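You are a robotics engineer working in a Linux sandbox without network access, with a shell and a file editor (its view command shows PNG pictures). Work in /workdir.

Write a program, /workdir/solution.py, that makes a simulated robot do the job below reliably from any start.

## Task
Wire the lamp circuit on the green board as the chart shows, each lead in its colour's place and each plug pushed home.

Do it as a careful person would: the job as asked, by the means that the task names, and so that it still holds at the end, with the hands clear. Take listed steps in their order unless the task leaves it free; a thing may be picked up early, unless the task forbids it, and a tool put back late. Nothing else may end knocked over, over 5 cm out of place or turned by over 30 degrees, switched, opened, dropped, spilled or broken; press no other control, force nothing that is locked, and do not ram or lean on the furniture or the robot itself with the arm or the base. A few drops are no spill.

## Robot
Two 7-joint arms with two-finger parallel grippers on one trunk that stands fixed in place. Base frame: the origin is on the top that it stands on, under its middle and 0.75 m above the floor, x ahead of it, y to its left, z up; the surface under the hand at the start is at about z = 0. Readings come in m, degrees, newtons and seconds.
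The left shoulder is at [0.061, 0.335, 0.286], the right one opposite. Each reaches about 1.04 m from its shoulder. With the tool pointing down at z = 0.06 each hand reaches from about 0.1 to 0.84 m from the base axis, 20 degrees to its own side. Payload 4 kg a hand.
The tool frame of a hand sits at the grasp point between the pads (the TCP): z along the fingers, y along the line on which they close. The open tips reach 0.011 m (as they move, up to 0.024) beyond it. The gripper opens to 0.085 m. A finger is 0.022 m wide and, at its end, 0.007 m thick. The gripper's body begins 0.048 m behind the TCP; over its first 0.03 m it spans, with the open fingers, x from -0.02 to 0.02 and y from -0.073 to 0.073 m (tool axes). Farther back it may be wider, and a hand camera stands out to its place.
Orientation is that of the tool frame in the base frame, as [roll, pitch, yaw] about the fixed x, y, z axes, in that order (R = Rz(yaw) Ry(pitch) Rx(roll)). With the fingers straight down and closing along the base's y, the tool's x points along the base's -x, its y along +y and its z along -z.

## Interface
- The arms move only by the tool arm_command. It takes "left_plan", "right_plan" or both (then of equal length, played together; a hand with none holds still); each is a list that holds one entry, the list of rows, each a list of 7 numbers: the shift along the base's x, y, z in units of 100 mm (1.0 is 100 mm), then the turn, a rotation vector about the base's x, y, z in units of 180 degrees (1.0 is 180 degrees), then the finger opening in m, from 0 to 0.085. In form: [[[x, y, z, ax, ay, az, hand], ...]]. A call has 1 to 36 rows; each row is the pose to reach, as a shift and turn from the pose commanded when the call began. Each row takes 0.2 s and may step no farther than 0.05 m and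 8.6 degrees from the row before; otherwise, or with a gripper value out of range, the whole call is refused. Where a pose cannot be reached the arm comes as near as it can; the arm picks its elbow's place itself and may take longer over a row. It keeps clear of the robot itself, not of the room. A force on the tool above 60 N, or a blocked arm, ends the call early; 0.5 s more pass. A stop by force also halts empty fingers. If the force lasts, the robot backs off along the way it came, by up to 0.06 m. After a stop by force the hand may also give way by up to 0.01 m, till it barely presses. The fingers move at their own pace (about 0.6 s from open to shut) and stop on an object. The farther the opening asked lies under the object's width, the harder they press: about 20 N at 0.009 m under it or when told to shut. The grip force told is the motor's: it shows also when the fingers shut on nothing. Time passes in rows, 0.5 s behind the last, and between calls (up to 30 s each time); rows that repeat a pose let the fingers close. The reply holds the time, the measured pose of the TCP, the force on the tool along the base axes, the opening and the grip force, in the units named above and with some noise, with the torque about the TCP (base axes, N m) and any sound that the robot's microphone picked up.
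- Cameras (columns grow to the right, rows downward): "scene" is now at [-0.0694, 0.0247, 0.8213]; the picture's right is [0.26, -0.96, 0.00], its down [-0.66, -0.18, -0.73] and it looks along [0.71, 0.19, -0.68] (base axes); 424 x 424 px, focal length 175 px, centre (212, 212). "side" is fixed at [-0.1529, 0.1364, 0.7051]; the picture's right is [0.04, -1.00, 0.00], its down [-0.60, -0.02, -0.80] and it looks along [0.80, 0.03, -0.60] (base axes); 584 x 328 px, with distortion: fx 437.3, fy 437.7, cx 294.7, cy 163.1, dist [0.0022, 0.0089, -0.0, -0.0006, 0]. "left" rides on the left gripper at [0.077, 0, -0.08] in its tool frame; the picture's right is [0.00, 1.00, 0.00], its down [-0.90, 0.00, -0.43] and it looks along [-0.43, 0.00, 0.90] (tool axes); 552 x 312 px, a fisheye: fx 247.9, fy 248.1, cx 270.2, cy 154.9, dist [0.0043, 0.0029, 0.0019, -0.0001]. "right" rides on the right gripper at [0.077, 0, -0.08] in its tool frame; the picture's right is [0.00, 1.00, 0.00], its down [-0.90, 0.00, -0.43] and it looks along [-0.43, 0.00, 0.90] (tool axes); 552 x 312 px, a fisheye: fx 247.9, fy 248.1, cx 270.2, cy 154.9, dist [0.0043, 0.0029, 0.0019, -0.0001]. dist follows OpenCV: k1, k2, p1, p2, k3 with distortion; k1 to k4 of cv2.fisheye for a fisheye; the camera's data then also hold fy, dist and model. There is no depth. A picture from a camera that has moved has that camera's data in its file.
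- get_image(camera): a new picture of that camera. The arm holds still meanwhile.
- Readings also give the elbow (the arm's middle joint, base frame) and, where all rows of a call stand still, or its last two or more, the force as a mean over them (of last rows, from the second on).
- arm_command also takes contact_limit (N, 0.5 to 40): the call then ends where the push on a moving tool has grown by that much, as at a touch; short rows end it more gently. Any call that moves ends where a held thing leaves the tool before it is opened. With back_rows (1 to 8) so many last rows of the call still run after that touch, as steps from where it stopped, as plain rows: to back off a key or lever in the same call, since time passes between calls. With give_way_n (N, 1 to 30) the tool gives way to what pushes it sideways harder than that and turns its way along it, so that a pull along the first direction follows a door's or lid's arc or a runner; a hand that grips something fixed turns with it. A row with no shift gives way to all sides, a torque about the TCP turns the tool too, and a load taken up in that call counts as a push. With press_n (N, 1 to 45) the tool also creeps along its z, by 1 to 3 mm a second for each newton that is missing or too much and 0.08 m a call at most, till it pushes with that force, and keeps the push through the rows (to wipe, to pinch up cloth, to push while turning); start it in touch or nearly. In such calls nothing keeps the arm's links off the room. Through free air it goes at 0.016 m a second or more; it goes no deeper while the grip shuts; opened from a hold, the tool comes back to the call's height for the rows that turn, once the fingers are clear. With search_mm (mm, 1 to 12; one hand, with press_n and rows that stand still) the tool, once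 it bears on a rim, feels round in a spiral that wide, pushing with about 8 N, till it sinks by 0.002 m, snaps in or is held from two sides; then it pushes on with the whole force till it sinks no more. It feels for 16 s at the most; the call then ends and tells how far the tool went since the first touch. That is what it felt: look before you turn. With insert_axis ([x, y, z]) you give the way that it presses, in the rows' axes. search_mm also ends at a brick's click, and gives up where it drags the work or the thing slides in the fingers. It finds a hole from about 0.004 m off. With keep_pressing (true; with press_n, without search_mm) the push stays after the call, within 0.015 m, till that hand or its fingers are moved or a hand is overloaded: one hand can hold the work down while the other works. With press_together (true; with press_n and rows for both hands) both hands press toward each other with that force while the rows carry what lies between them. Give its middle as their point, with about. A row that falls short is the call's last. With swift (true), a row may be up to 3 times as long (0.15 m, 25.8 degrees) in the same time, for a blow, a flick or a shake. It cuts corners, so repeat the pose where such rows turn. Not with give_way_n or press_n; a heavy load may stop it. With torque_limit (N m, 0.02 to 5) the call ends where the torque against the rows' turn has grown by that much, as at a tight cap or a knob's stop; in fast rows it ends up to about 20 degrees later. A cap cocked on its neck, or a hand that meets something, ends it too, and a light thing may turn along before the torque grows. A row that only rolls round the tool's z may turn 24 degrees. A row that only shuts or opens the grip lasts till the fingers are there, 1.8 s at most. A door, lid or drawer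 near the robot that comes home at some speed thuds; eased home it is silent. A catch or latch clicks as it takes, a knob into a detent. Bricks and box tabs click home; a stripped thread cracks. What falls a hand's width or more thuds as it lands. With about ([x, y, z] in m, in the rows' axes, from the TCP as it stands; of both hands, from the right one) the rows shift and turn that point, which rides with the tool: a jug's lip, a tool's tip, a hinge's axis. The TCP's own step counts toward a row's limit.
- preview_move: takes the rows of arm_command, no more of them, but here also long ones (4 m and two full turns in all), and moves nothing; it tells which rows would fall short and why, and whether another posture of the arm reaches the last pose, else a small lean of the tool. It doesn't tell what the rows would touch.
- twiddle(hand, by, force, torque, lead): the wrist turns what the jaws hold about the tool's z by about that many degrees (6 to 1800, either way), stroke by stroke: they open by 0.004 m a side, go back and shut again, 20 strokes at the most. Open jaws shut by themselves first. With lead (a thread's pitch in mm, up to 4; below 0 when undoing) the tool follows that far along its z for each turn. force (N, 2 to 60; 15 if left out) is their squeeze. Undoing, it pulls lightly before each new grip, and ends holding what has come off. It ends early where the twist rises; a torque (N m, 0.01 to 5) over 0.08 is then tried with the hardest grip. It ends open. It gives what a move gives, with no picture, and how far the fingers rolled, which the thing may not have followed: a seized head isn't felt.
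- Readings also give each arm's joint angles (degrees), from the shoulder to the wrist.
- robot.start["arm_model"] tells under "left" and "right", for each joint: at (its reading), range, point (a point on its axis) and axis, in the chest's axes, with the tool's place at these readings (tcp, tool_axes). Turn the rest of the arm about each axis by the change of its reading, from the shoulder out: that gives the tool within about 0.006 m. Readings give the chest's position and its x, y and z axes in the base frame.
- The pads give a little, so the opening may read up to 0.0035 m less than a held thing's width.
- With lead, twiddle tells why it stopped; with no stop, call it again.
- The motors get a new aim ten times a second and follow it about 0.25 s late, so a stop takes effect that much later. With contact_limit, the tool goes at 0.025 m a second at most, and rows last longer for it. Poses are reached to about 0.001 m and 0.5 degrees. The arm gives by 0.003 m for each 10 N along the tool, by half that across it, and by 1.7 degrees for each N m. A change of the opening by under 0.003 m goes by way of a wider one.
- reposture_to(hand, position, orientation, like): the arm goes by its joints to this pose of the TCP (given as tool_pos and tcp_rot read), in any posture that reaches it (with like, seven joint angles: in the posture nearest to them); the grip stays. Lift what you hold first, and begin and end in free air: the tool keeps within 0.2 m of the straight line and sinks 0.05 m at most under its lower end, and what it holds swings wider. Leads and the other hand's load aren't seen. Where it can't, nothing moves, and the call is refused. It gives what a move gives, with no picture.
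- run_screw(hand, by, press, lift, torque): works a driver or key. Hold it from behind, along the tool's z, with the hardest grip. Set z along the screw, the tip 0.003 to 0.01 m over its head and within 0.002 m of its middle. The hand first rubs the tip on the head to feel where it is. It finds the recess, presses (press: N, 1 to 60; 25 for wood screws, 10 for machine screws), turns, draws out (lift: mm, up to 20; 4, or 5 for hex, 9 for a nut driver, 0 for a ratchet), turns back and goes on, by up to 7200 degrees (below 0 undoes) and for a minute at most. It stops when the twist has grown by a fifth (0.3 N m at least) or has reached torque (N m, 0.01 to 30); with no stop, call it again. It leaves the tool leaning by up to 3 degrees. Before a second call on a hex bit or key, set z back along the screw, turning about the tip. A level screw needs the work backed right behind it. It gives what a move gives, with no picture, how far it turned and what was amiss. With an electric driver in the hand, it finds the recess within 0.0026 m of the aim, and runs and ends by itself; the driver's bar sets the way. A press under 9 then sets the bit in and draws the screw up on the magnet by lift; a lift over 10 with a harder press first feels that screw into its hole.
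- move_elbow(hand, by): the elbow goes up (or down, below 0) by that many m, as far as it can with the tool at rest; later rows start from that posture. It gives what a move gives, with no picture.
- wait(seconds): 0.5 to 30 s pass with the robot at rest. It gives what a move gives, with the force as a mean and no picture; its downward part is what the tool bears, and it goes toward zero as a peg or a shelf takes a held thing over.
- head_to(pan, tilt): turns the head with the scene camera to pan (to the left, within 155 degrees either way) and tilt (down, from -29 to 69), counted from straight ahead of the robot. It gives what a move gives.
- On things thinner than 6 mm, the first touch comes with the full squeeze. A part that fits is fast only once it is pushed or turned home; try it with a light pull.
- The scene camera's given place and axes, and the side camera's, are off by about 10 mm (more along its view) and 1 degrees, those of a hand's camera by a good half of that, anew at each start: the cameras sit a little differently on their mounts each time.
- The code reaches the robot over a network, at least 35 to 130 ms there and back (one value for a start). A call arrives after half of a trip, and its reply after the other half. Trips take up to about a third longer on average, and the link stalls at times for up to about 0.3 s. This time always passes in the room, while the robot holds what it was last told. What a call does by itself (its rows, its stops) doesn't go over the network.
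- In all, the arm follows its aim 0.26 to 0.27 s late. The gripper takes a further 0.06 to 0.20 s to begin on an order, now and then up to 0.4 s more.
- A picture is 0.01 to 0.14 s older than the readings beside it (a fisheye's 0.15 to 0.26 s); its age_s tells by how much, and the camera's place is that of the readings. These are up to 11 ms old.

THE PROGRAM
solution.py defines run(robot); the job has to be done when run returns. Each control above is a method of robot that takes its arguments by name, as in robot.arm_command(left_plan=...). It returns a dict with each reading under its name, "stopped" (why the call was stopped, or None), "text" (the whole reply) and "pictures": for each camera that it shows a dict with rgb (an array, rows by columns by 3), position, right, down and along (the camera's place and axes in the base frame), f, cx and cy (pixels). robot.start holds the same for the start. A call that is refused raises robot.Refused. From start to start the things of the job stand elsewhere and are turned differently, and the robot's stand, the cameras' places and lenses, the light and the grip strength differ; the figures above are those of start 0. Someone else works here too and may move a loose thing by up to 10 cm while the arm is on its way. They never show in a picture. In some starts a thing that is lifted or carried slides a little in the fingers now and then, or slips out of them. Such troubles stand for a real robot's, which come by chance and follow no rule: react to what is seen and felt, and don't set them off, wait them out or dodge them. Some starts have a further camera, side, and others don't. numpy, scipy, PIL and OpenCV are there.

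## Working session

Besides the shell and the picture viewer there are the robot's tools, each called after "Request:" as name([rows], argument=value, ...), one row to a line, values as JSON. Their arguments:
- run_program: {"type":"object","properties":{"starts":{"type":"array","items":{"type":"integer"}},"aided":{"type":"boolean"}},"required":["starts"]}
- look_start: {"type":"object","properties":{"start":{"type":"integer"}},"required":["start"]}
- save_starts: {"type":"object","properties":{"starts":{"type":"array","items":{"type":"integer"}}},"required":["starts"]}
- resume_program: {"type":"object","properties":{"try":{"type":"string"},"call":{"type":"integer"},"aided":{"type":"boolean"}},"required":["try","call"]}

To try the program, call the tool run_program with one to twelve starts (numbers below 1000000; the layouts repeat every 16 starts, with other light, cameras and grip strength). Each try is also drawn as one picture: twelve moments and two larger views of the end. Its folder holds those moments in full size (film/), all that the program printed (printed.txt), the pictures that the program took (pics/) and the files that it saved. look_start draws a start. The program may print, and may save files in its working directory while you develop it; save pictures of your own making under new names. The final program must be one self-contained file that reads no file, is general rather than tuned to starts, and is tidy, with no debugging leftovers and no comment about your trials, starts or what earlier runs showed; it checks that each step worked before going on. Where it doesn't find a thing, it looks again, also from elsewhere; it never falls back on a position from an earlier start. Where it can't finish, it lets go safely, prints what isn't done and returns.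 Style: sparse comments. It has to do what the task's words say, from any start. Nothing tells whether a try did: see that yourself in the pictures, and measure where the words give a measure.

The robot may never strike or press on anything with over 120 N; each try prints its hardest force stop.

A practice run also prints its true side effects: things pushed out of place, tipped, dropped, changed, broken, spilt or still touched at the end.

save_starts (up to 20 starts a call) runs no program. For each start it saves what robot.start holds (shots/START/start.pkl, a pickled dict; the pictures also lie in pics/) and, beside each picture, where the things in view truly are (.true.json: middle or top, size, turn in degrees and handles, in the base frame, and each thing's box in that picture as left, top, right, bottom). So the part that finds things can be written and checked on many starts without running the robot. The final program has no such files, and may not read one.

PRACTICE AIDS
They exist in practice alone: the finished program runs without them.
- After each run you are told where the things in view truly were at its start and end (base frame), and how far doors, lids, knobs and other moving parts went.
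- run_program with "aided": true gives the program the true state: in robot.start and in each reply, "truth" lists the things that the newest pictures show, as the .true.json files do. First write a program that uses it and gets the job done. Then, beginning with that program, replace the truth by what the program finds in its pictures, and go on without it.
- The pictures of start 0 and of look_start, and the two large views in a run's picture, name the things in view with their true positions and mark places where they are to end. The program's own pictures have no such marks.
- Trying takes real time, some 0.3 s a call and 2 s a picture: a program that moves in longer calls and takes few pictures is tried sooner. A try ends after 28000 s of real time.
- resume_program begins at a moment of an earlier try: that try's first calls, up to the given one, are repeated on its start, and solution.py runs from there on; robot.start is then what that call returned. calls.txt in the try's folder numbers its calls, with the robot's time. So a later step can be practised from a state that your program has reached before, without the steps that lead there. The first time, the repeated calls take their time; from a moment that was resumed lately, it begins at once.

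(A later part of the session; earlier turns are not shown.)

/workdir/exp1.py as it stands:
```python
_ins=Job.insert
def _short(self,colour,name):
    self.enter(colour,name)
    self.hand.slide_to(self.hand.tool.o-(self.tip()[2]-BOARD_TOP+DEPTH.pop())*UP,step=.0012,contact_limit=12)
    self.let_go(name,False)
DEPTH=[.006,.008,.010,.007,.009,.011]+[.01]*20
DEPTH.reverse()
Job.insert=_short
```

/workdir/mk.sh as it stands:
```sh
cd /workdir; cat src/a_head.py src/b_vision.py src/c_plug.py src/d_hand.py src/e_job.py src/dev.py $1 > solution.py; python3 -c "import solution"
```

```bash
cd /workdir && cat src/b_vision.py src/c_plug.py
```

```text
# ---------------------------------------------------------------- pictures

class View:
    """A picture with its camera; mount is the correction to the camera's given pose."""

    def __init__(self, picture, mount=None):
        self.rgb = np.asarray(picture["rgb"], np.float32)
        u, _, v = np.linalg.svd(np.column_stack([picture[k] for k in ("right", "down", "along")]))
        self.given = Frame(picture["position"], u @ v)
        self.f = np.array([picture["f"], picture.get("fy", picture["f"])])
        self.centre = np.array([picture["cx"], picture["cy"]])
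        self.fisheye = picture.get("model") == "fisheye"
        self.k = picture.get("dist")
        self.set_mount(np.zeros(6) if mount is None else mount)
        self.grey = self.rgb @ np.float32([0.3, 0.59, 0.11])
        lit = self.rgb[self.grey > max(40.0, np.percentile(self.grey, 50))]
        cast = np.median(lit / lit.mean(1, keepdims=True), 0) if len(lit) else np.ones(3)
        self.balanced = (self.rgb / cast).astype(np.float32)

    def set_mount(self, mount):
        self.camera = self.given.nudged(mount)

    def project(self, points):
        q = self.camera.into(points)
        if not self.fisheye:
            return q[..., :2] / np.maximum(q[..., 2:], 1e-3) * self.f + self.centre
        r = np.hypot(q[..., 0], q[..., 1]) + 1e-12
        t = np.minimum(np.arctan2(r, q[..., 2]), 1.5)
        k, t2 = self.k, t * t
        m = t * (1 + t2 * (k[0] + t2 * (k[1] + t2 * (k[2] + t2 * k[3])))) / r
        return q[..., :2] * m[..., None] * self.f + self.centre

    def sees(self, points):
        uv = self.project(points)
        return ((uv > 3) & (uv < np.array(self.grey.shape[::-1]) - 4)).all(-1)

    def sample(self, image, points):
        uv = self.project(points).astype(np.float32)
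        flat = uv.reshape(-1, uv.shape[-2], 2) if uv.ndim > 2 else uv.reshape(1, -1, 2)
        out = cv2.remap(image, flat[..., 0], flat[..., 1], cv2.INTER_LINEAR)
        return out.reshape(uv.shape[:-1] + image.shape[2:])

    def unroll(self, image, frame, xs, ys):
        """The image as it lies on the xy plane of frame; rows run along y."""
        x, y = np.meshgrid(xs, ys)
        return self.sample(image, frame.out(np.stack([x, y, 0 * x], -1)))

    def tint(self, colour):
        """How much of the colour each pixel has; zero on anything grey."""
        r, g, b = np.moveaxis(self.balanced, -1, 0)
        return {"red": r - 1.25 * np.maximum(g, b) + 0.25 * np.minimum(g, b),
                "yellow": np.minimum(g - b, 1.3 * (r - b)),
                "blue": np.minimum(b - (r + g) / 2, 2 * (b - g))}[colour]

    def share(self, colour):
        """From 0 to 1: how surely each pixel is of a lead's colour, in light or shade."""
        r, g, b = np.moveaxis(self.balanced, -1, 0)
        strength = self.tint(colour) / (self.balanced.max(-1) + 20)
        if colour == "red":
            strength = strength * np.clip((0.7 - (g - b) / np.maximum(r - b, 1)) / 0.3, 0, 1)
        if colour == "yellow":
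            strength = strength * np.clip(((g - b) / np.maximum(r - b, 1) - 0.35) / 0.2, 0, 1)
        return np.clip((strength - 0.1) / 0.2, 0, 1).astype(np.float32)


def find_edges(view, image, points, outward, reach, least):
    """Where the image rises most steeply near each point, searched across the outline."""
    uv = view.project(points)
    along = view.project(points + 1e-4 * outward[1]) - uv
    normal = unit(np.stack([along[:, 1], -along[:, 0]], 1) + 1e-12)
    normal *= np.sign(((view.project(points + 1e-4 * outward[0]) - uv) * normal).sum(1))[:, None]
    steps = np.arange(-reach - 1, reach + 1.01, 0.25)
    q = uv[:, None] + steps[None, :, None] * normal[:, None]
    profile = map_coordinates(image, [q[..., 1], q[..., 0]], order=3, cval=np.nan)
    inside = np.isfinite(profile).all(1)
    rise = np.nan_to_num(profile[:, 4:] - profile[:, :-4])
    k = np.clip(rise.argmax(1), 1, rise.shape[1] - 2)
    a, b, c = (rise[np.arange(len(k)), k + j] for j in (-1, 0, 1))
    offset = steps[2:-2][k] + 0.125 * (a - c) / np.minimum(a - 2 * b + c, -1e-6)
    good = inside & (b > least) & (b >= a) & (b >= c)
    return uv[good] + offset[good, None] * normal[good], normal[good], good


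def misfit(view, points, found):
    uv, normal, good = found
    return ((view.project(points[good]) - uv) * normal).sum(1)


def softened(errors, scale):
    return np.sign(errors) * scale * np.sqrt(np.log1p((errors / scale) ** 2))


def solve(residuals, start):
    return least_squares(residuals, start, x_scale=1e-3, max_nfev=25).x


# ---------------------------------------------------------------- board and chart

def print_outline(rings):
    """Points on the dark-to-light edges of the board's print, and the directions across and along."""
    points, across = [], []
    for left, right in PANELS:
        for y in np.linspace(-0.078, 0.078, 21):
            points += [(left, y, 0), (right, y, 0)]
            across += [(1, 0, 0), (-1, 0, 0)]
        for x in np.linspace(left + 0.007, right - 0.007, 13):
            points += [(x, -PANEL_HALF, 0), (x, PANEL_HALF, 0)]
            across += [(0, 1, 0), (0, -1, 0)]
    for x, y in SOCKETS.values() if rings else ():
        for a in range(0, 360, 18):
            points.append(np.array([x, y, 0]) + RING_R * heading(a))
            across.append(heading(a))
    across = np.array(across, float)
    return np.array(points), np.stack([across, np.cross(UP, across)])


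def pattern_features(rgb):
    level = np.log(rgb.mean(-1) + 25)
    green = (rgb[..., 1] - rgb[..., 0]) / (rgb.mean(-1) + 25)
    both = np.dstack([level, 2 * np.clip(green, -0.4, 0.4)]).astype(np.float32)
    return cv2.GaussianBlur(both, (0, 0), 0.9) - cv2.GaussianBlur(both, (0, 0), 3.0)


def print_pattern(cell):
    x, y = np.meshgrid(np.arange(-0.18, 0.18, cell / 4), np.arange(-0.1, 0.1, cell / 4))
    rgb = np.full(x.shape + (3,), 125, np.float32)
    rgb[(abs(x) < BOARD_HALF[0]) & (abs(y) < BOARD_HALF[1])] = (40, 85, 70)
    for left, right in PANELS:
        rgb[(x > left) & (x < right) & (abs(y) < PANEL_HALF)] = 165
    for px, py, length, width, _ in PARTS[:2]:
        rgb[(abs(x - px) < length) & (abs(y - py) < width)] = 30
    for name, (sx, sy) in SOCKETS.items():
        rgb[np.hypot(x - sx, y - sy) < RING_R] = (150, 40, 35) if name in RED_RINGS else 40
    size = (x.shape[1] // 4, x.shape[0] // 4)
    return pattern_features(cv2.resize(rgb, size, interpolation=cv2.INTER_AREA))


def match_print(view, frames, half_x, half_y, scale=1.0):
    """The best match of the board's print in the xy planes of the frames: score, frame."""
    pattern, cell = print_pattern(0.004), 0.004 * scale
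    xs, ys = np.arange(-half_x, half_x, cell), np.arange(-half_y, half_y, cell)
    best = (0.0, None)
    for frame in frames:
        features = pattern_features(view.unroll(view.balanced, frame, xs, ys))
        noise = 0.01 * (np.indices(features.shape).sum(0) % 2).astype(np.float32)
        _, score, _, (i, j) = cv2.minMaxLoc(cv2.matchTemplate(features + noise, pattern, cv2.TM_CCOEFF_NORMED))
        if score > best[0]:
            best = (score, Frame(frame.out([xs[i] + 0.178 * scale, ys[j] + 0.098 * scale, 0]), frame.R))
    return best


def spot_board(view, near=None, lifts=(0.0,)):
    """Score and frame of the board as it seems; lifts allow for a camera that sits higher or lower than given."""
    if near is None:
        frames = [Frame.level(0.5, 0.2, BOARD_TOP + lift, yaw) for yaw in range(0, 360, 4) for lift in lifts]
        return match_print(view, frames, 0.7, 0.7)
    frames = [Frame.level(*near.o[:2], BOARD_TOP + lift, near.yaw + turn) for turn in range(-45, 46, 3) for lift in lifts]
    return match_print(view, frames, 0.34, 0.26)


def guess_mount(views, seeming):
    """The board, and the shift of the camera on its mount that makes the views agree on it."""
    effects = np.vstack([np.hstack([np.eye(3)[:, :2], -view.given.R]) for view in views])
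    x = np.linalg.lstsq(effects, np.concatenate([board.o - BOARD_TOP * UP for board in seeming]), rcond=None)[0]
    return Frame.level(x[0], x[1], BOARD_TOP, azimuth(sum(board.R[:, 0] for board in seeming))), np.r_[x[2:], 0, 0, 0]


def fit_board(views, board, mount, free_mount, reaches):
    """Fit the board's place, and if asked the camera's mount: board, mount, share of edges met."""
    points, directions = print_outline(True)
    x = np.r_[board.o[:2], np.radians(board.yaw), mount if free_mount else []]

    def placed(x):
        for view in views:
            view.set_mount(x[3:] if free_mount else mount)
        return Frame.level(x[0], x[1], BOARD_TOP, np.degrees(x[2]))

    def errors(x):
        world = placed(x).out(points)
        return np.concatenate([misfit(v, world, f) for v, f in zip(views, found)])

    for reach in reaches:
        board = placed(x)
        found = [find_edges(v, v.grey, board.out(points), directions @ board.R.T, reach, 8) for v in views]
        x = solve(lambda x: np.r_[softened(errors(x), reach / 5), 30 * x[3:], x[:2] - board.o[:2]], x)
    board = placed(x)
    in_sight = sum(view.sees(board.out(points)).sum() for view in views)
    return board, x[3:] if free_mount else mount, (abs(errors(x)) < 0.8).sum() / max(in_sight, 100)


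def drawing_frame(x, y, yaw):
    return Frame([x, y, DRAWING_HEIGHT], Rot.from_euler("ZX", [yaw, 90 - CHART_LEAN], degrees=True).as_matrix())


def spot_chart(view, board):
    """The frame of the drawing on the chart, or None."""
    frames = [drawing_frame(*board.out([0, back, 0])[:2], board.yaw + turn)
              for back in np.arange(0.1, 0.42, 0.015) for turn in range(-36, 37, 4)]
    score, frame = match_print(view, frames, 0.46, 0.135, DRAWING_SCALE)
    if score < 0.3:
        return None
    points, directions = print_outline(False)
    points = points * DRAWING_SCALE
    for reach in (6, 4, 3, 2):
        found = find_edges(view, view.grey, frame.out(points), directions @ frame.R.T, reach, 8)
        frame = frame.nudged(solve(
            lambda d: np.r_[softened(misfit(view, frame.nudged(d).out(points), found), reach / 4), 5 * d], np.zeros(6)))
    return frame if (abs(misfit(view, frame.out(points), found)) < 0.8).sum() > 0.4 * len(points) else None


def read_dots(view, drawing):
    """The colour of the dot on each socket of the drawing, where it can be told."""
    shares = {colour: view.share(colour) for colour in COLOURS}
    dots = {}
    for name, (x, y) in SOCKETS.items():
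        spots = drawing.out([DRAWING_SCALE * np.array([x, y, 0]) + 0.0025 * heading(a) for a in range(0, 360, 45)])
        votes = sorted((view.sample(shares[colour], spots).mean(), colour) for colour in COLOURS)
        if votes[-1][0] > 0.6 and votes[-2][0] < 0.3:
            dots[name] = votes[-1][1]
    return dots


# ---------------------------------------------------------------- plugs

class Plug(Frame):
    """Origin in the front face of the body, z out along the pin, y across (level, or along the jaws)."""

    @classmethod
    def pointing(cls, front, axis, across=None):
        across = unit(np.cross(axis, UP) if across is None else across - (across @ axis) * axis)
        return cls(front, np.column_stack([np.cross(across, axis), across, axis]))

    @property
    def axis(self):
        return self.R[:, 2]

    @property
    def middle(self):
        return self.at(BODY / 2)

    @property
    def dip(self):
        return float(np.degrees(np.arcsin(-self.axis[2])))

    def at(self, back):
        return self.o - np.multiply.outer(back, self.axis)

    def nudged(self, d):
        frame = super().nudged(d)
        return Plug(frame.o, frame.R)

    def inside(self, frame):
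        return Plug(frame.into(self.o), frame.R.T @ self.R)

    def carried_by(self, frame):
        return Plug(frame.out(self.o), frame.R @ self.R)


def plug_probes():
    """Points back and aside from the front face, weighted for what is and is not coloured there."""
    groups = (([(b, s) for b in np.arange(0.002, 0.027, 0.004) for s in (-0.004, 0, 0.004)], 0.8),
              ([(b, 0) for b in (0.031, 0.034, 0.038, 0.042)], 0.2),
              ([(b, s) for b in np.arange(0.002, 0.042, 0.005) for s in (-0.0095, 0.0095)], -0.5),
              ([(b, s) for b in (0.033, 0.037) for s in (-0.0065, 0.0065)], -0.15),
              ([(b, s) for b in (-0.002, -0.006, -0.010) for s in (-0.004, 0, 0, 0, 0.004)], -0.5))
    return (np.array([p for points, _ in groups for p in points]),
            np.array([weight / len(points) for points, weight in groups for _ in points]))


def plug_scores(view, share, middles, axes):
    """How well the picture shows a plug at each middle along each axis; 1 at best."""
    probes, weights = plug_probes()
    middles, axes = np.broadcast_arrays(middles, axes)
    aside = unit(np.cross(axes, middles - view.camera.o))
    points = (middles[..., None, :] + (BODY / 2 - probes[:, :1]) * axes[..., None, :]
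              + probes[:, 1:] * aside[..., None, :])
    return view.sample(share, points) @ weights


def match_plug(view, share, middle):
    """The best level plug near a point: score, plug."""
    axes = np.array([heading(turn) for turn in range(0, 360, 5)])
    for step, span in ((0.003, range(-3, 4)), (0.001, range(-2, 3))):
        spots = middle + step * np.array([(i, j, 0) for i in span for j in span])
        scores = plug_scores(view, share, spots[:, None], axes)
        i, j = np.unravel_index(scores.argmax(), scores.shape)
        middle = spots[i]
    return float(scores[i, j]), Plug.pointing(middle + axes[j] * BODY / 2, axes[j])


def spot_plugs(view, colour, area, half_x, half_y):
    """Plugs of a colour that seem to lie in the xy plane of area: (score, plug)."""
    cell, share = 0.0015, view.share(colour)
    xs, ys = np.arange(-half_x, half_x, cell), np.arange(-half_y, half_y, cell)
    thick = cv2.GaussianBlur(view.unroll(share, area, xs, ys), (0, 0), 0.005 / cell)
    found = []
    for _ in range(24):
        _, peak, _, (i, j) = cv2.minMaxLoc(thick)
        if peak < 0.42:
            break
        cv2.circle(thick, (i, j), int(0.02 / cell), 0, -1)
        found.append(match_plug(view, share, area.out([xs[i], ys[j], 0])))
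    return found


def at_height(view, points, heights):
    """Where the camera's rays through points meet heights."""
    eye = view.camera.o
    return eye + np.asarray((heights - eye[2]) / (points[..., 2] - eye[2]))[..., None] * (points - eye)


def cross_bearings(first, second, colour, seen):
    """The plug in space, from how it seems to lie in the first view and from the second: score, plug."""
    ray = unit(seen.middle - first.camera.o)
    middles = at_height(first, seen.middle, np.arange(PLUG_R, 0.11, 0.002))
    axes = unit(seen.axis + np.tan(np.radians(np.arange(-45, 61, 5)))[:, None] * ray)
    middles = middles[:, None, None] + np.arange(-0.006, 0.0061, 0.002)[:, None] * axes[:, None]
    axes = np.broadcast_to(axes[:, None], middles.shape)
    scores = sum(plug_scores(view, view.share(colour), middles, axes) for view in (first, second)) / 2
    best = np.unravel_index((scores - 0.1 * abs(axes[..., 2])).argmax(), scores.shape)
    return float(scores[best]), Plug.pointing(middles[best] + axes[best] * BODY / 2, axes[best])


def plug_outline(view, plug, front=True):
    """The coloured part's outline as the camera sees it, in the plug's frame: points, directions."""
    eye, axis = plug.into(view.camera.o), np.array([0.0, 0.0, 1.0])
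    facing = unit(eye * [1, 1, 0])
    aside = np.cross(axis, facing)
    points, inward, along = [], [], []
    for start, end, first, last, count in ((0, BODY, PLUG_R, PLUG_R, 12), (BODY, NECK, PLUG_R, NECK_R, 3),
                                           (NECK, SLEEVE, NECK_R, SLEEVE_R, 4)):
        for part in (np.arange(count) + 1) / (count + 1):
            for side in (aside, -aside):
                points.append((first + part * (last - first)) * side - (start + part * (end - start)) * axis)
                along.append(unit((last - first) * side - (end - start) * axis))
                inward.append(unit((last - first) * -axis - (end - start) * side))
    rim = facing * (-1 if eye[2] > 0 else 1)
    for a in np.radians([-50, -40, -30, -20, 20, 30, 40, 50] if front else []):
        points.append(PLUG_R * (np.cos(a) * rim + np.sin(a) * aside))
        inward.append(-axis)
        along.append(np.cos(a) * aside - np.sin(a) * rim)
    return np.array(points), np.array([inward, along])


def fit_plug(views, colour, plug, slack, reaches=(4, 2.5, 1.5), front=True):
    """Refine a plug's pose; slack is how far it may be off along and about its axes. Gives plug, share met."""
    tints = [view.tint(colour) for view in views]
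    d = np.zeros(6)

    def errors(d):
        now = plug.nudged(d)
        return np.concatenate([misfit(v, now.out(o[0]), f) for v, o, f in zip(views, outlines, found)])

    for reach in reaches:
        now = plug.nudged(d)
        outlines = [plug_outline(view, now, front) for view in views]
        found = [find_edges(view, tint, now.out(points), directions @ now.R.T, reach, 4)
                 for view, tint, (points, directions) in zip(views, tints, outlines)]
        d = solve(lambda d: np.r_[softened(errors(d), reach / 3), 0.6 * d / np.r_[slack, 0.01]], d)
    return plug.nudged(d), (abs(errors(d)) < 1.3).sum() / sum(len(o[0]) for o in outlines)


def slide_plug(view, colour, plug, slides, front=True):
    """Which slide along its axis best fits the plug's front and shoulder: score, slide."""
    points, (inward, _) = plug_outline(view, plug, front)
    ends = abs(inward[:, 2]) > 0.3
    moved = plug.out(points[ends]) + slides[:, None, None] * plug.axis
    share = view.share(colour)
    contrast = sum(view.sample(share, moved + step * inward[ends] @ plug.R.T) * np.sign(step)
                   for step in (0.0005, 0.0012, -0.0005, -0.0012)).mean(1) / 2
    scores = plug_scores(view, share, plug.at(BODY / 2 - slides), plug.axis)
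    best = (scores + (0.5 if front else 4) * contrast).argmax()
    return float(scores[best]), float(slides[best])
```

```bash
cd /workdir && cat sum.py nn.sh pics.py zoom.py ed.py; cat src/exp1.py; ls runs; cat runs/015_start27/printed.txt; grep -v '^   #' runs/015_start27/notes.txt | cut -c1-200
```

```text
# short digest of runs
import sys,re,glob
for d in sys.argv[1:]:
    N=open(d+'/notes.txt').read().split('\n')
    t=[l.split()[1] for l in N if re.match(r'   #\d+ [\d.]+ ',l)][-1]
    print('##',d,'t',t,'takes',sum(l.startswith('== take') for l in N),'push',[l.split()[2] for l in N if l.startswith('== push')],'pokes',sum(l.startswith('poke') for l in N),'freed',sum(l.startswith('freed') for l in N))
    pic=None
    for l in N:
        if re.match(r'   #\d+ pic',l): pic=l.split()[-1]
        if l.startswith(('!!','pin is')) or 'out of reach' in l or ('stopped' in l and 'as much as was asked' not in l): print('   ',pic,l[:170].strip())
        if l.startswith('hold'):
            v=[float(x) for x in re.search(r'\[([^\]]*)\]',l).group(1).split()]
            if max(map(abs,v))>1.5: print('   ',pic,l[:170])
# notes without the routine lines
grep -v -e '^  seen' -e '^board' -e '^aim' -e '^hold' -e '^again' -e '^chart' -e '^survey' $1/notes.txt | awk '/^   #/{ if ($0 ~ /pic/) {p=$NF; next}; if ($0 !~ /stopped|reach|heard/) next} {print "["p"]", $0}' | cut -c1-${2:-200}
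import sys,pickle,cv2,numpy as np
from show import sheet
def load(d):
    L=pickle.load(open(d+'/log.pkl','rb'))
    for e in L:
        p=e[2]['pictures'][e[1]]
        if p['rgb'].ndim<3: p['rgb']=cv2.imdecode(p['rgb'],1)
    return L
if __name__=='__main__':
    C={}; ims=[]; d=None; lab=[]
    for a in sys.argv[3:]:
        if '/' in a: d=a; C[d]=load(d); continue
        e=C[d][int(a)]; ims.append((255*(e[2]['pictures'][e[1]]['rgb'][:,:,::-1]/255)**.75).astype(np.uint8)); lab.append(d.split('start')[-1]+':'+a)
    sheet(ims,int(sys.argv[1]),'v.png',float(sys.argv[2]),lab)
import sys
from solution import *
from pics import load
from show import sheet
from builtins import print
# zoom.py x y z half runs/.. idx ...
P=np.array(list(map(float,sys.argv[1:4]))); h=int(sys.argv[4])
C={}; ims=[]; lab=[]
for a in sys.argv[5:]:
    if '/' in a: d=a; C[d]=load(d); continue
    n,cam,r,s=C[d][int(a)]
    v=View(r['pictures'][cam],s['mount'])
    b=Frame(*s['board'])
    im=(255*(v.rgb[:,:,::-1]/255)**.6).astype(np.uint8)
    im=cv2.copyMakeBorder(im,200,200,200,200,cv2.BORDER_CONSTANT)
    x,y=np.clip(v.project(b.out(P)).astype(int)+200,h,[950-h,710-h])
    ims.append(cv2.resize(im[y-h:y+h,x-h:x+h],(440,440),interpolation=cv2.INTER_CUBIC)); lab.append(d.split('start')[-1]+':'+a)
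sheet(ims,4,'v.png',1,lab)
def edit(p,pairs):
    s=open(p).read()
    for a,b in pairs:
        if isinstance(a,tuple):
            i=s.index(a[0]); j=s.index(a[1],i); s=s[:i]+b+s[j:]
        else:
            assert s.count(a)==1,(s.count(a),a); s=s.replace(a,b)
    open(p,'w').write(s)
def run(robot):
    robot=Spy(robot)
    try: exp(robot)
    finally: dump()
def exp(robot):
    L,R=Hand(robot,'left'),Hand(robot,'right')
    sc,board=spot_board(View(robot.start['pictures']['left']))
    R.go(([.30,-.22,.3],(180,0)))
    y=board.yaw; views=[]
    for p,a in (((0,-.13,.25),(y+90,10)),((.1,-.12,.2),(y,10)),((0,-.04,.27),(y-90,-20)),((0,-.13,.22),(y-90,8))):
        L.go((board.out(p),a)); views.append(L.look())
    board,L.mount,met=fit_board(views,board,L.mount,True,(12,8,5,3,2,2)); print(board.o,board.yaw,L.mount,met)
    ch=spot_chart(views[2],board); print(ch and (ch.o,read_dots(views[2],ch)))
    area=Frame(board.out([0,-.2,PLUG_R-BOARD_TOP]),board.R)
    for c in COLOURS: print(c,[(round(s,2),p.at(.014).round(4),round(azimuth(p.axis))) for s,p in spot_plugs(views[3],c,area,.45,.2)],true(c+' plug'))
    col='blue'
    plug=max([p for s,p in spot_plugs(views[3],col,area,.45,.2) if board.into(p.o)[1]<-.09],key=lambda p:board.into(p.o)[0])
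    a=50
    def grasp(plug):
        phi=azimuth(plug.axis); C=plug.at(.021)*[1,1,0]+.001*UP
        return C-attitude(phi,a)@[-.011,0,.024],(phi,a)
    p,A=grasp(plug)
    L.go((p+.2*UP,(A[0],0)),(p+.07*UP,A)); v1=L.look()
    s,plug=spot_plugs(v1,col,Frame(plug.middle,np.eye(3)),.05,.05)[0]
    plug,met=fit_plug([v1],col,plug,np.array([.001,.01,.01,.3,.03,1])); print(plug.at(.014),plug.axis,met,true(col+' plug'))
    p,A=grasp(plug); L.go((p+.015*UP,A),opening=.03); v2=L.look()
    plug2,met=fit_plug([v1,v2],col,plug,np.array([.003,.01,.01,.3,.1,1])); print(plug2.at(.014),plug2.axis,met)
    plug,met=fit_plug([v2],col,plug,np.array([.0002,.01,.01,.3,.003,1])); print(plug.at(.014),plug.axis,met)
    p,A=grasp(plug); L.go((p+.005*UP,A)); print('want',p,L.tool.o,L.offset)
    L.shift(-.012*UP,rows=12,contact_limit=3); print('want',p,L.tool.o); print(L.reply['text'])
    L.shift(.0025*UP); L.look()
    L.grip(0); L.look(); t=L.tool; held=Plug(t.into(plug.o),t.R.T@plug.R); print(held.o,held.axis)
    L.shift(.03*UP); L.look(); print(true(col+' plug'),L.tool.out(held.at(.014)))
    S=board.out([*SOCKETS['D'],0]); A=(-95,a-90)
    tgt=S+(PIN+.01)*UP-attitude(*A)@held.o
    L.go((L.tool.o+.05*UP,L.angles),(L.tool.o+.08*UP,(L.angles[0],0)),(tgt+.05*UP,(-60,-10)),(tgt+.03*UP,A),(tgt,A)); v=L.look()
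    print(true(col+' plug'),L.tool.out(held.at(.014)),'S',S)
    for i in range(3):
        L.shift(tgt-L.tool.o); print('err',((L.tool.o-tgt)*1e3).round(2))
    L.look()
    robot.get_image(camera='side')
    L.shift(-.03*UP,rows=30,contact_limit=4); print(L.reply['text']); L.look()
    print('front',((L.tool.out(held.o)-S)*1e3).round(2),true(col+' plug'))
    for i in range(6):
        L.shift(-.002*UP,rest=2); print('front',((L.tool.out(held.o)-S)*1e3).round(2))
        if abs(L.read('wrist_force')[2])>22: break
    L.look(); print(true(col+' plug'))
    L.grip(.03); L.look(); t=L.tool
    L.shift(-.05*t.R[:,2]); L.look(); L.shift(.1*UP,rows=4); L.look(); print(true(col+' plug'))
002_start0
003_start0
003_start7
004_start0
005_start0
006_start0
007_start0
007_start4
008_start0
009_start0
010_start1
010_start2
010_start3
010_start4
010_start5
010_start8
011_start10
011_start11
011_start12
011_start13
011_start14
011_start15
011_start6
011_start7
011_start9
012_start14
012_start15
012_start4
012_start8
012_start9
013_start20
013_start22
013_start23
013_start25
013_start26
013_start27
013_start28
013_start29
013_start30
013_start31
014_start23
014_start26
015_start27
Not done: no plug is home in +, -, A, D.
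survey [0.5127 0.4199 0.032 ] 45.6081 [0.0086 0.0018 0.0112 0.0033 0.0019 0.0053] 0.9327 [(array([-0.15,  0.  ,  0.  ]), np.float64(0.97)), (array([0.09, 0.02, 0.  ]), np.float64(0.94)), (array([-0.05
chart [0.4058 0.594  0.1453] {'+': 'red', '-': 'blue', 'A': 'red', 'B': 'yellow', 'C': 'yellow', 'D': 'blue'} 
board [0.513 0.42  0.032] 45.5834 0.966 
  seen red 0.99 [-0.102 -0.192 -0.026] 174 
  seen red 0.87 [ 0.325 -0.223 -0.026] -6 
  seen yellow 0.94 [-0.186 -0.238 -0.026] -171 
  seen yellow 0.89 [ 0.241 -0.184 -0.026] 4 
  seen blue 0.98 [-0.139 -0.145 -0.026] -171 
  seen blue 0.89 [ 0.287 -0.085 -0.026] 9 
== take yellow [-0.186 -0.238 -0.026] to B 
  seen yellow 1.0 [-0.184 -0.236 -0.026] -176 
measured 1.0 0.98 [0.5545 0.1242 0.0067] -0.2114 [([0.554, 0.123, 0.006], 90), ([0.81, 0.46, 0.006], 90)]
grasp (0.0, array([0.5661, 0.1395, 0.0249]), (-127.28644603657878, 50.0), 0.03) False 
again [-0.2479  0.1937  0.0033] 1.0 
hold 0.8 0.76 [0.   0.31 0.2 ] [0.56   0.1314 0.0361] 0.002 [([0.56, 0.131, 0.036], 90), ([0.812, 0.462, 0.006], 90)]
hold 0.81 0.59 [ 0.01 -0.15  0.07] [0.5685 0.3362 0.1239] 89.7824 [([0.568, 0.335, 0.124], 1), ([0.812, 0.462, 0.006], 90)]
board [0.5126 0.4201 0.032 ] 45.5572 0.9799 
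aim 0.4 -0.01 
hold 0.82 0.63 [ 0.01  0.07 -0.24] [0.5694 0.3605 0.0806] 89.7081 [([0.569, 0.36, 0.081], 1), ([0.812, 0.462, 0.006], 90)]
board [0.5124 0.4203 0.032 ] 45.5258 0.8581 
aim 0.26 -0.19 
hold 0.83 0.61 [0.01 0.02 0.14] [0.5728 0.3964 0.0669] 89.5115 [([0.573, 0.395, 0.067], 1), ([0.812, 0.462, 0.006], 90)]
board [0.5121 0.4204 0.032 ] 45.5537 0.872 
aim 0.26 -0.27 
poke (-0.5, 0.0) [ 0.39  0.84 -3.35] [-0.44  0.09  2.02] [([0.573, 0.395, 0.067], 1), ([0.812, 0.462, 0.006], 90)]
pressed [-4.67 -0.25 15.88] snap 
front [0.2895 0.7997 0.0561] 
board [0.513  0.4201 0.032 ] 45.5621 0.9599 
  seen red 0.99 [-0.104 -0.191 -0.026] 179 
  seen red 0.88 [ 0.324 -0.224 -0.026] -6 
  seen yellow 0.9 [ 0.245 -0.182 -0.026] 9 
  seen blue 0.97 [-0.14  -0.144 -0.026] -171 
  seen blue 0.88 [ 0.287 -0.085 -0.026] 9 
== take yellow [ 0.245 -0.182 -0.026] to C 
  seen yellow 1.0 [ 0.241 -0.183 -0.026] 9 
measured 1.0 0.97 [0.8114 0.4628 0.0065] 0.3265 [([0.573, 0.396, 0.045], 0), ([0.811, 0.463, 0.007], 90)]
grasp (0.0, array([0.8003, 0.4472, 0.0249]), (54.63817212122916, 50.0), 0.03) False 
again [-0.1174  0.3926  0.0174] 1.0 
hold 0.73 0.54 [ 0.    0.08 -0.24] [0.8064 0.4557 0.0361] 0.0078 [([0.573, 0.396, 0.045], 0), ([0.806, 0.455, 0.036], 90)]
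hold 0.72 0.65 [ 0.01 -1.05  0.23] [0.6335 0.3883 0.1233] 87.9404 [([0.573, 0.396, 0.045], 0), ([0.633, 0.387, 0.124], 1)]
board [0.5126 0.4201 0.032 ] 45.5939 0.8951 
aim 0.33 -0.25 
hold 0.67 0.61 [ 0.01  0.16 -0.02] [0.6195 0.4101 0.0809] 88.2925 [([0.573, 0.396, 0.045], 0), ([0.62, 0.409, 0.081], 1)]
board [0.5124 0.4201 0.032 ] 45.624 0.8742 
aim 0.21 -0.36 
hold 0.77 0.72 [ 0.    0.42 -0.15] [0.6019 0.4405 0.0667] 89.0585 [([0.573, 0.396, 0.045], 0), ([0.602, 0.439, 0.067], 0)]
board [0.5122 0.4203 0.032 ] 45.6332 0.841 
aim 0.07 -0.7 
poke (-0.5, 0.0) [ 0.13  1.02 -3.17] [0.76 0.92 1.98] [([0.573, 0.396, 0.045], 0), ([0.602, 0.439, 0.067], 0)]
pressed [-3.25 -0.19 14.37] snap 
front [0.056  1.3315 0.4337] 
board [0.5129 0.4201 0.032 ] 45.5926 0.8519 
stands C 0.81 0.89 [ 0.1 -0.  -0. ] [([0.573, 0.396, 0.045], 0), ([0.603, 0.44, 0.045], 0)]
stands B 0.84 1.0 [ 0. -0.  0.] [([0.573, 0.396, 0.045], 0), ([0.603, 0.44, 0.045], 0)]
!! Not done: no plug is home in +, -, A, D.
```

```bash
cd /workdir && sh mk.sh && tail -5 solution.py
```

```text
    finally:
        for e in LOG:
            p=e[2]['pictures'][e[1]]; p['rgb']=cv2.imencode('.png',p['rgb'])[1]
            e[2]['pictures']={e[1]:p}; e[2].pop('arm_model',None)
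        pickle.dump(LOG,open('log.pkl','wb')); open('notes.txt','w').write('\n'.join(OUT)+'\n')
```

Request:
run_program(starts=[32,33,34,35,36,37,39,40,41,43])

```text
start 32: the program ran to its end; ended at 390 s after 181 calls; force stops 0; side effects: none; picture: runs/016_start32/film.png
truly, at the start (base frame, m): red lead middle [0.683, 0.279, 0.003]; red plug middle [0.545, 0.118, 0.006], turned -76.0 degrees; red plug middle [0.822, 0.439, 0.006], turned -79.0 degrees; yellow lead middle [0.533, 0.177, 0.003]; yellow plug middle [0.396, 0.016, 0.006], turned -100.0 degrees; yellow plug middle [0.67, 0.339, 0.006], turned -106.0 degrees; blue lead middle [0.541, 0.29, 0.003]; blue plug middle [0.402, 0.13, 0.006], turned -126.0 degrees; blue plug middle [0.68, 0.45, 0.006], turned -64.0 degrees; wiring chart middle [0.237, 0.558, 0.133], turned 43.0 degrees; circuit board middle [0.44, 0.39, 0.033], turned 42.0 degrees
truly, at the end (base frame, m): red lead middle [0.371, 0.332, 0.08]; red plug middle [0.349, 0.29, 0.045], turned -139.0 degrees; red plug middle [0.455, 0.323, 0.045], turned 85.0 degrees; yellow lead middle [0.496, 0.446, 0.115]; yellow plug middle [0.499, 0.363, 0.045], turned -93.0 degrees; yellow plug middle [0.532, 0.406, 0.045], turned 167.0 degrees; blue lead middle [0.484, 0.361, 0.089]; blue plug middle [0.384, 0.252, 0.045], turned -95.0 degrees; blue plug middle [0.574, 0.445, 0.045], turned 106.0 degrees; slide switch middle [0.412, 0.403, 0.044], slid to 0.0 (shut 0.0, open 0.014); circuit board middle [0.44, 0.39, 0.033], turned 42.0 degrees
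truly, parts that move: slide switch slides from 0 (shut) to 14 (open) mm: 0 at the start, 0 to 0 on the way, 0 at the end
All six plugs are home.

start 33: the program ran to its end; ended at 384 s after 187 calls; force stops 0; side effects: none; picture: runs/016_start33/film.png
truly, at the start (base frame, m): red lead middle [0.638, 0.263, 0.003]; red plug middle [0.484, 0.118, 0.006], turned -82.0 degrees; red plug middle [0.793, 0.408, 0.006], turned -86.0 degrees; yellow lead middle [0.68, 0.37, 0.003]; yellow plug middle [0.529, 0.222, 0.006], turned -105.0 degrees; yellow plug middle [0.832, 0.518, 0.006], turned -111.0 degrees; blue lead middle [0.573, 0.376, 0.003]; blue plug middle [0.423, 0.226, 0.006], turned -130.0 degrees; blue plug middle [0.723, 0.526, 0.006], turned -68.0 degrees; wiring chart middle [0.267, 0.562, 0.133], turned 44.0 degrees; circuit board middle [0.478, 0.443, 0.033], turned 46.0 degrees
truly, at the end (base frame, m): red lead middle [0.419, 0.42, 0.103]; red plug middle [0.393, 0.338, 0.045], turned -94.0 degrees; red plug middle [0.497, 0.377, 0.045], turned 85.0 degrees; yellow lead middle [0.511, 0.5, 0.079]; yellow plug middle [0.539, 0.42, 0.045], turned -92.0 degrees; yellow plug middle [0.568, 0.465, 0.045], turned 85.0 degrees; blue lead middle [0.49, 0.436, 0.107]; blue plug middle [0.431, 0.302, 0.045], turned -49.0 degrees; blue plug middle [0.608, 0.506, 0.045], turned 106.0 degrees; slide switch middle [0.45, 0.454, 0.044], slid to 0.0 (shut 0.0, open 0.014); circuit board middle [0.478, 0.443, 0.033], turned 46.0 degrees
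truly, parts that move: slide switch slides from 0 (shut) to 14 (open) mm: 0 at the start, 0 to 0 on the way, 0 at the end
All six plugs are home.

start 34: the program ran to its end; ended at 384 s after 184 calls; force stops 0; side effects: none; picture: runs/016_start34/film.png
truly, at the start (base frame, m): red lead middle [0.601, 0.23, 0.003]; red plug middle [0.417, 0.124, 0.006], turned -158.0 degrees; red plug middle [0.785, 0.336, 0.006], turned 179.0 degrees; yellow lead middle [0.629, 0.259, 0.004]; yellow plug middle [0.483, 0.111, 0.006], turned 156.0 degrees; yellow plug middle [0.772, 0.412, 0.006], turned -58.0 degrees; blue lead middle [0.595, 0.325, 0.003]; blue plug middle [0.432, 0.191, 0.006], turned -136.0 degrees; blue plug middle [0.759, 0.46, 0.006], turned -74.0 degrees; slide switch middle [0.515, 0.484, 0.044], slid to 0.0 (shut 0.0, open 0.014); circuit board middle [0.542, 0.471, 0.033], turned 41.0 degrees; wiring chart middle [0.295, 0.61, 0.133], turned 42.0 degrees
truly, at the end (base frame, m): red lead middle [0.47, 0.443, 0.114]; red plug middle [0.448, 0.373, 0.045], turned -51.0 degrees; red plug middle [0.555, 0.402, 0.045], turned 85.0 degrees; yellow lead middle [0.648, 0.504, 0.13]; yellow plug middle [0.6, 0.442, 0.045], turned -94.0 degrees; yellow plug middle [0.634, 0.484, 0.045], turned -65.0 degrees; blue lead middle [0.593, 0.44, 0.086]; blue plug middle [0.482, 0.334, 0.045], turned -92.0 degrees; blue plug middle [0.677, 0.521, 0.045], turned 99.0 degrees; slide switch middle [0.515, 0.484, 0.044], slid to 0.0 (shut 0.0, open 0.014); circuit board middle [0.542, 0.471, 0.033], turned 41.0 degrees
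truly, parts that move: slide switch slides from 0 (shut) to 14 (open) mm: 0 at the start, 0 to 0 on the way, 0 at the end
Trying again: the plug is out of reach.
All six plugs are home.

start 35: the program ran to its end; ended at 360 s after 176 calls; force stops 0; side effects: none; picture: runs/016_start35/film.png
truly, at the start (base frame, m): red lead middle [0.486, 0.184, 0.003]; red plug middle [0.304, 0.075, 0.006], turned -86.0 degrees; red plug middle [0.667, 0.293, 0.006], turned -125.0 degrees; yellow lead middle [0.605, 0.285, 0.003]; yellow plug middle [0.448, 0.143, 0.007], turned -135.0 degrees; yellow plug middle [0.761, 0.428, 0.006], turned 160.0 degrees; blue lead middle [0.538, 0.318, 0.003]; blue plug middle [0.401, 0.156, 0.006], turned -133.0 degrees; blue plug middle [0.674, 0.48, 0.006], turned -60.0 degrees; wiring chart middle [0.305, 0.608, 0.133], turned 40.0 degrees; slide switch middle [0.411, 0.401, 0.044], slid to 0.0 (shut 0.0, open 0.014); circuit board middle [0.44, 0.393, 0.033], turned 50.0 degrees
truly, at the end (base frame, m): red lead middle [0.421, 0.364, 0.124]; red plug middle [0.363, 0.281, 0.045], turned -94.0 degrees; red plug middle [0.464, 0.327, 0.045], turned 87.0 degrees; yellow lead middle [0.497, 0.457, 0.125]; yellow plug middle [0.502, 0.373, 0.045], turned -94.0 degrees; yellow plug middle [0.528, 0.421, 0.045], turned 169.0 degrees; blue lead middle [0.461, 0.376, 0.126]; blue plug middle [0.403, 0.248, 0.045], turned -4.0 degrees; blue plug middle [0.565, 0.465, 0.045], turned 110.0 degrees; slide switch middle [0.411, 0.401, 0.044], slid to 0.0 (shut 0.0, open 0.014); circuit board middle [0.44, 0.393, 0.033], turned 50.0 degrees
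truly, parts that move: slide switch slides from 0 (shut) to 14 (open) mm: 0 at the start, 0 to 0 on the way, 0 at the end
All six plugs are home.

start 36: the program ran to its end; ended at 46 s after 21 calls; force stops 0; side effects: none; picture: runs/016_start36/film.png
truly, at the start (base frame, m): red lead middle [0.573, 0.163, 0.003]; red plug middle [0.415, 0.022, 0.006], turned -83.0 degrees; red plug middle [0.731, 0.304, 0.006], turned -87.0 degrees; yellow lead middle [0.53, 0.261, 0.004]; yellow plug middle [0.35, 0.148, 0.006], turned 152.0 degrees; yellow plug middle [0.711, 0.37, 0.006], turned 126.0 degrees; blue lead middle [0.531, 0.258, 0.003]; blue plug middle [0.386, 0.104, 0.006], turned -150.0 degrees; blue plug middle [0.677, 0.411, 0.006], turned -66.0 degrees; slide switch middle [0.459, 0.406, 0.044], slid to 0.0 (shut 0.0, open 0.014); wiring chart middle [0.329, 0.585, 0.133], turned 41.0 degrees; circuit board middle [0.488, 0.396, 0.033], turned 48.0 degrees
truly, at the end (base frame, m): red lead middle [0.573, 0.163, 0.003]; red plug middle [0.415, 0.022, 0.006], turned -83.0 degrees; red plug middle [0.731, 0.304, 0.006], turned -87.0 degrees; yellow lead middle [0.53, 0.261, 0.004]; yellow plug middle [0.35, 0.148, 0.006], turned 152.0 degrees; yellow plug middle [0.711, 0.37, 0.006], turned 126.0 degrees; blue lead middle [0.531, 0.258, 0.003]; blue plug middle [0.386, 0.104, 0.006], turned -150.0 degrees; blue plug middle [0.677, 0.411, 0.006], turned -66.0 degrees; slide switch middle [0.459, 0.406, 0.044], slid to 0.0 (shut 0.0, open 0.014); circuit board middle [0.488, 0.396, 0.033], turned 48.0 degrees; wiring chart middle [0.329, 0.585, 0.133], turned 41.0 degrees
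truly, parts that move: slide switch slides from 0 (shut) to 14 (open) mm: 0 at the start, 0 to 0 on the way, 0 at the end
Stopped: the chart could not be read.
Not done: no plug is home in +, -, A, B, C, D.

start 37: the program ran to its end; ended at 386 s after 182 calls; force stops 0; side effects: none; picture: runs/016_start37/film.png
truly, at the start (base frame, m): red lead middle [0.634, 0.231, 0.003]; red plug middle [0.475, 0.092, 0.006], turned -80.0 degrees; red plug middle [0.791, 0.372, 0.006], turned -79.0 degrees; yellow lead middle [0.563, 0.174, 0.004]; yellow plug middle [0.394, 0.047, 0.006], turned 158.0 degrees; yellow plug middle [0.741, 0.288, 0.006], turned -151.0 degrees; blue lead middle [0.533, 0.278, 0.003]; blue plug middle [0.376, 0.135, 0.006], turned -133.0 degrees; blue plug middle [0.69, 0.42, 0.006], turned -71.0 degrees; wiring chart middle [0.314, 0.586, 0.133], turned 50.0 degrees; slide switch middle [0.406, 0.39, 0.044], slid to 0.0 (shut 0.0, open 0.014); circuit board middle [0.435, 0.381, 0.033], turned 48.0 degrees
truly, at the end (base frame, m): red lead middle [0.379, 0.358, 0.1]; red plug middle [0.354, 0.272, 0.045], turned -97.0 degrees; red plug middle [0.456, 0.315, 0.045], turned 86.0 degrees; yellow lead middle [0.51, 0.451, 0.105]; yellow plug middle [0.496, 0.359, 0.045], turned -94.0 degrees; yellow plug middle [0.524, 0.405, 0.045], turned 125.0 degrees; blue lead middle [0.482, 0.36, 0.086]; blue plug middle [0.393, 0.237, 0.045], turned -95.0 degrees; blue plug middle [0.562, 0.448, 0.045], turned 112.0 degrees; slide switch middle [0.406, 0.39, 0.044], slid to 0.0 (shut 0.0, open 0.014); circuit board middle [0.435, 0.381, 0.033], turned 48.0 degrees
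truly, parts that move: slide switch slides from 0 (shut) to 14 (open) mm: 0 at the start, 0 to 0 on the way, 0 at the end
All six plugs are home.

start 39: the program ran to its end; ended at 367 s after 175 calls; force stops 0; side effects: none; picture: runs/016_start39/film.png
truly, at the start (base frame, m): red lead middle [0.704, 0.313, 0.003]; red plug middle [0.556, 0.162, 0.006], turned -79.0 degrees; red plug middle [0.852, 0.465, 0.006], turned -83.0 degrees; yellow lead middle [0.643, 0.32, 0.003]; yellow plug middle [0.494, 0.17, 0.006], turned -104.0 degrees; yellow plug middle [0.792, 0.471, 0.006], turned -110.0 degrees; blue lead middle [0.563, 0.292, 0.003]; blue plug middle [0.408, 0.147, 0.006], turned -132.0 degrees; blue plug middle [0.718, 0.436, 0.006], turned -70.0 degrees; wiring chart middle [0.253, 0.556, 0.133], turned 48.0 degrees; slide switch middle [0.509, 0.46, 0.044], slid to 0.0 (shut 0.0, open 0.014); circuit board middle [0.537, 0.448, 0.033], turned 43.0 degrees
truly, at the end (base frame, m): red lead middle [0.476, 0.427, 0.106]; red plug middle [0.447, 0.347, 0.045], turned -95.0 degrees; red plug middle [0.552, 0.38, 0.045], turned 85.0 degrees; yellow lead middle [0.571, 0.501, 0.079]; yellow plug middle [0.596, 0.421, 0.045], turned -95.0 degrees; yellow plug middle [0.628, 0.465, 0.045], turned 85.0 degrees; blue lead middle [0.581, 0.421, 0.087]; blue plug middle [0.482, 0.309, 0.045], turned -95.0 degrees; blue plug middle [0.67, 0.503, 0.045], turned 105.0 degrees; slide switch middle [0.509, 0.46, 0.044], slid to 0.0 (shut 0.0, open 0.014); circuit board middle [0.537, 0.448, 0.033], turned 43.0 degrees
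truly, parts that move: slide switch slides from 0 (shut) to 14 (open) mm: 0 at the start, 0 to 0 on the way, 0 at the end
All six plugs are home.

start 40: the program ran to its end; ended at 383 s after 187 calls; force stops 0; side effects: none; picture: runs/016_start40/film.png
truly, at the start (base frame, m): red lead middle [0.728, 0.287, 0.003]; red plug middle [0.581, 0.134, 0.006], turned -79.0 degrees; red plug middle [0.875, 0.44, 0.006], turned -83.0 degrees; yellow lead middle [0.58, 0.321, 0.004]; yellow plug middle [0.388, 0.231, 0.006], turned -117.0 degrees; yellow plug middle [0.765, 0.421, 0.006], turned 130.0 degrees; blue lead middle [0.648, 0.413, 0.003]; blue plug middle [0.537, 0.236, 0.006], turned -70.0 degrees; blue plug middle [0.758, 0.591, 0.006], turned -62.0 degrees; wiring chart middle [0.293, 0.557, 0.133], turned 43.0 degrees; circuit board middle [0.534, 0.465, 0.033], turned 51.0 degrees
truly, at the end (base frame, m): red lead middle [0.479, 0.438, 0.087]; red plug middle [0.461, 0.351, 0.045], turned -94.0 degrees; red plug middle [0.561, 0.4, 0.045], turned 85.0 degrees; yellow lead middle [0.567, 0.499, 0.126]; yellow plug middle [0.598, 0.447, 0.045], turned -94.0 degrees; yellow plug middle [0.623, 0.495, 0.045], turned 120.0 degrees; blue lead middle [0.562, 0.444, 0.13]; blue plug middle [0.502, 0.319, 0.045], turned -5.0 degrees; blue plug middle [0.658, 0.54, 0.045], turned 109.0 degrees; slide switch middle [0.506, 0.472, 0.044], slid to 0.0 (shut 0.0, open 0.014); circuit board middle [0.535, 0.464, 0.033], turned 52.0 degrees
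truly, parts that move: slide switch slides from 0 (shut) to 14 (open) mm: 0 at the start, 0 to 0 on the way, 0 at the end
All six plugs are home.

start 41: the program ran to its end; ended at 436 s after 210 calls; force stops 0; side effects: none; picture: runs/016_start41/film.png
truly, at the start (base frame, m): red lead middle [0.668, 0.256, 0.003]; red plug middle [0.519, 0.105, 0.006], turned -79.0 degrees; red plug middle [0.816, 0.408, 0.006], turned -83.0 degrees; yellow lead middle [0.622, 0.288, 0.003]; yellow plug middle [0.481, 0.13, 0.006], turned -101.0 degrees; yellow plug middle [0.763, 0.446, 0.006], turned -107.0 degrees; blue lead middle [0.618, 0.376, 0.003]; blue plug middle [0.455, 0.24, 0.006], turned 21.0 degrees; blue plug middle [0.781, 0.511, 0.006], turned -73.0 degrees; wiring chart middle [0.287, 0.555, 0.133], turned 42.0 degrees; slide switch middle [0.516, 0.486, 0.044], slid to 0.0 (shut 0.0, open 0.014); circuit board middle [0.546, 0.478, 0.033], turned 51.0 degrees
truly, at the end (base frame, m): red lead middle [0.489, 0.451, 0.101]; red plug middle [0.47, 0.365, 0.045], turned -94.0 degrees; red plug middle [0.57, 0.413, 0.045], turned 85.0 degrees; yellow lead middle [0.593, 0.54, 0.116]; yellow plug middle [0.608, 0.46, 0.045], turned -95.0 degrees; yellow plug middle [0.634, 0.507, 0.045], turned -153.0 degrees; blue lead middle [0.593, 0.458, 0.087]; blue plug middle [0.511, 0.333, 0.045], turned -94.0 degrees; blue plug middle [0.669, 0.552, 0.045], turned 110.0 degrees; slide switch middle [0.516, 0.486, 0.044], slid to 0.0 (shut 0.0, open 0.014); circuit board middle [0.546, 0.478, 0.033], turned 51.0 degrees
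truly, parts that move: slide switch slides from 0 (shut) to 14 (open) mm: 0 at the start, 0 to 0 on the way, 0 at the end
All six plugs are home.

start 43: the program ran to its end; ended at 527 s after 269 calls; force stops 0; side effects: none; picture: runs/016_start43/film.png
truly, at the start (base frame, m): red lead middle [0.741, 0.348, 0.003]; red plug middle [0.579, 0.212, 0.006], turned 143.0 degrees; red plug middle [0.895, 0.491, 0.006], turned -66.0 degrees; yellow lead middle [0.683, 0.291, 0.003]; yellow plug middle [0.554, 0.124, 0.006], turned -90.0 degrees; yellow plug middle [0.81, 0.46, 0.006], turned -99.0 degrees; blue lead middle [0.646, 0.391, 0.003]; blue plug middle [0.519, 0.221, 0.006], turned -122.0 degrees; blue plug middle [0.772, 0.562, 0.006], turned -59.0 degrees; wiring chart middle [0.399, 0.598, 0.133], turned 45.0 degrees; slide switch middle [0.484, 0.431, 0.044], slid to 0.0 (shut 0.0, open 0.014); circuit board middle [0.512, 0.42, 0.033], turned 46.0 degrees
truly, at the end (base frame, m): red lead middle [0.525, 0.359, 0.071]; red plug middle [0.426, 0.315, 0.045], turned 40.0 degrees; red plug middle [0.531, 0.353, 0.045], turned 85.0 degrees; yellow lead middle [0.611, 0.394, 0.047]; yellow plug middle [0.573, 0.395, 0.045], turned -95.0 degrees; yellow plug middle [0.602, 0.441, 0.045], turned 165.0 degrees; blue lead middle [0.572, 0.381, 0.063]; blue plug middle [0.464, 0.279, 0.045], turned -140.0 degrees; blue plug middle [0.642, 0.481, 0.045], turned 108.0 degrees; slide switch middle [0.484, 0.431, 0.044], slid to 0.0 (shut 0.0, open 0.014); circuit board middle [0.512, 0.42, 0.033], turned 46.0 degrees; wiring chart middle [0.399, 0.598, 0.133], turned 45.0 degrees
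truly, parts that move: slide switch slides from 0 (shut) to 14 (open) mm: 0 at the start, 0 to 0 on the way, 0 at the end
All six plugs are home.
```

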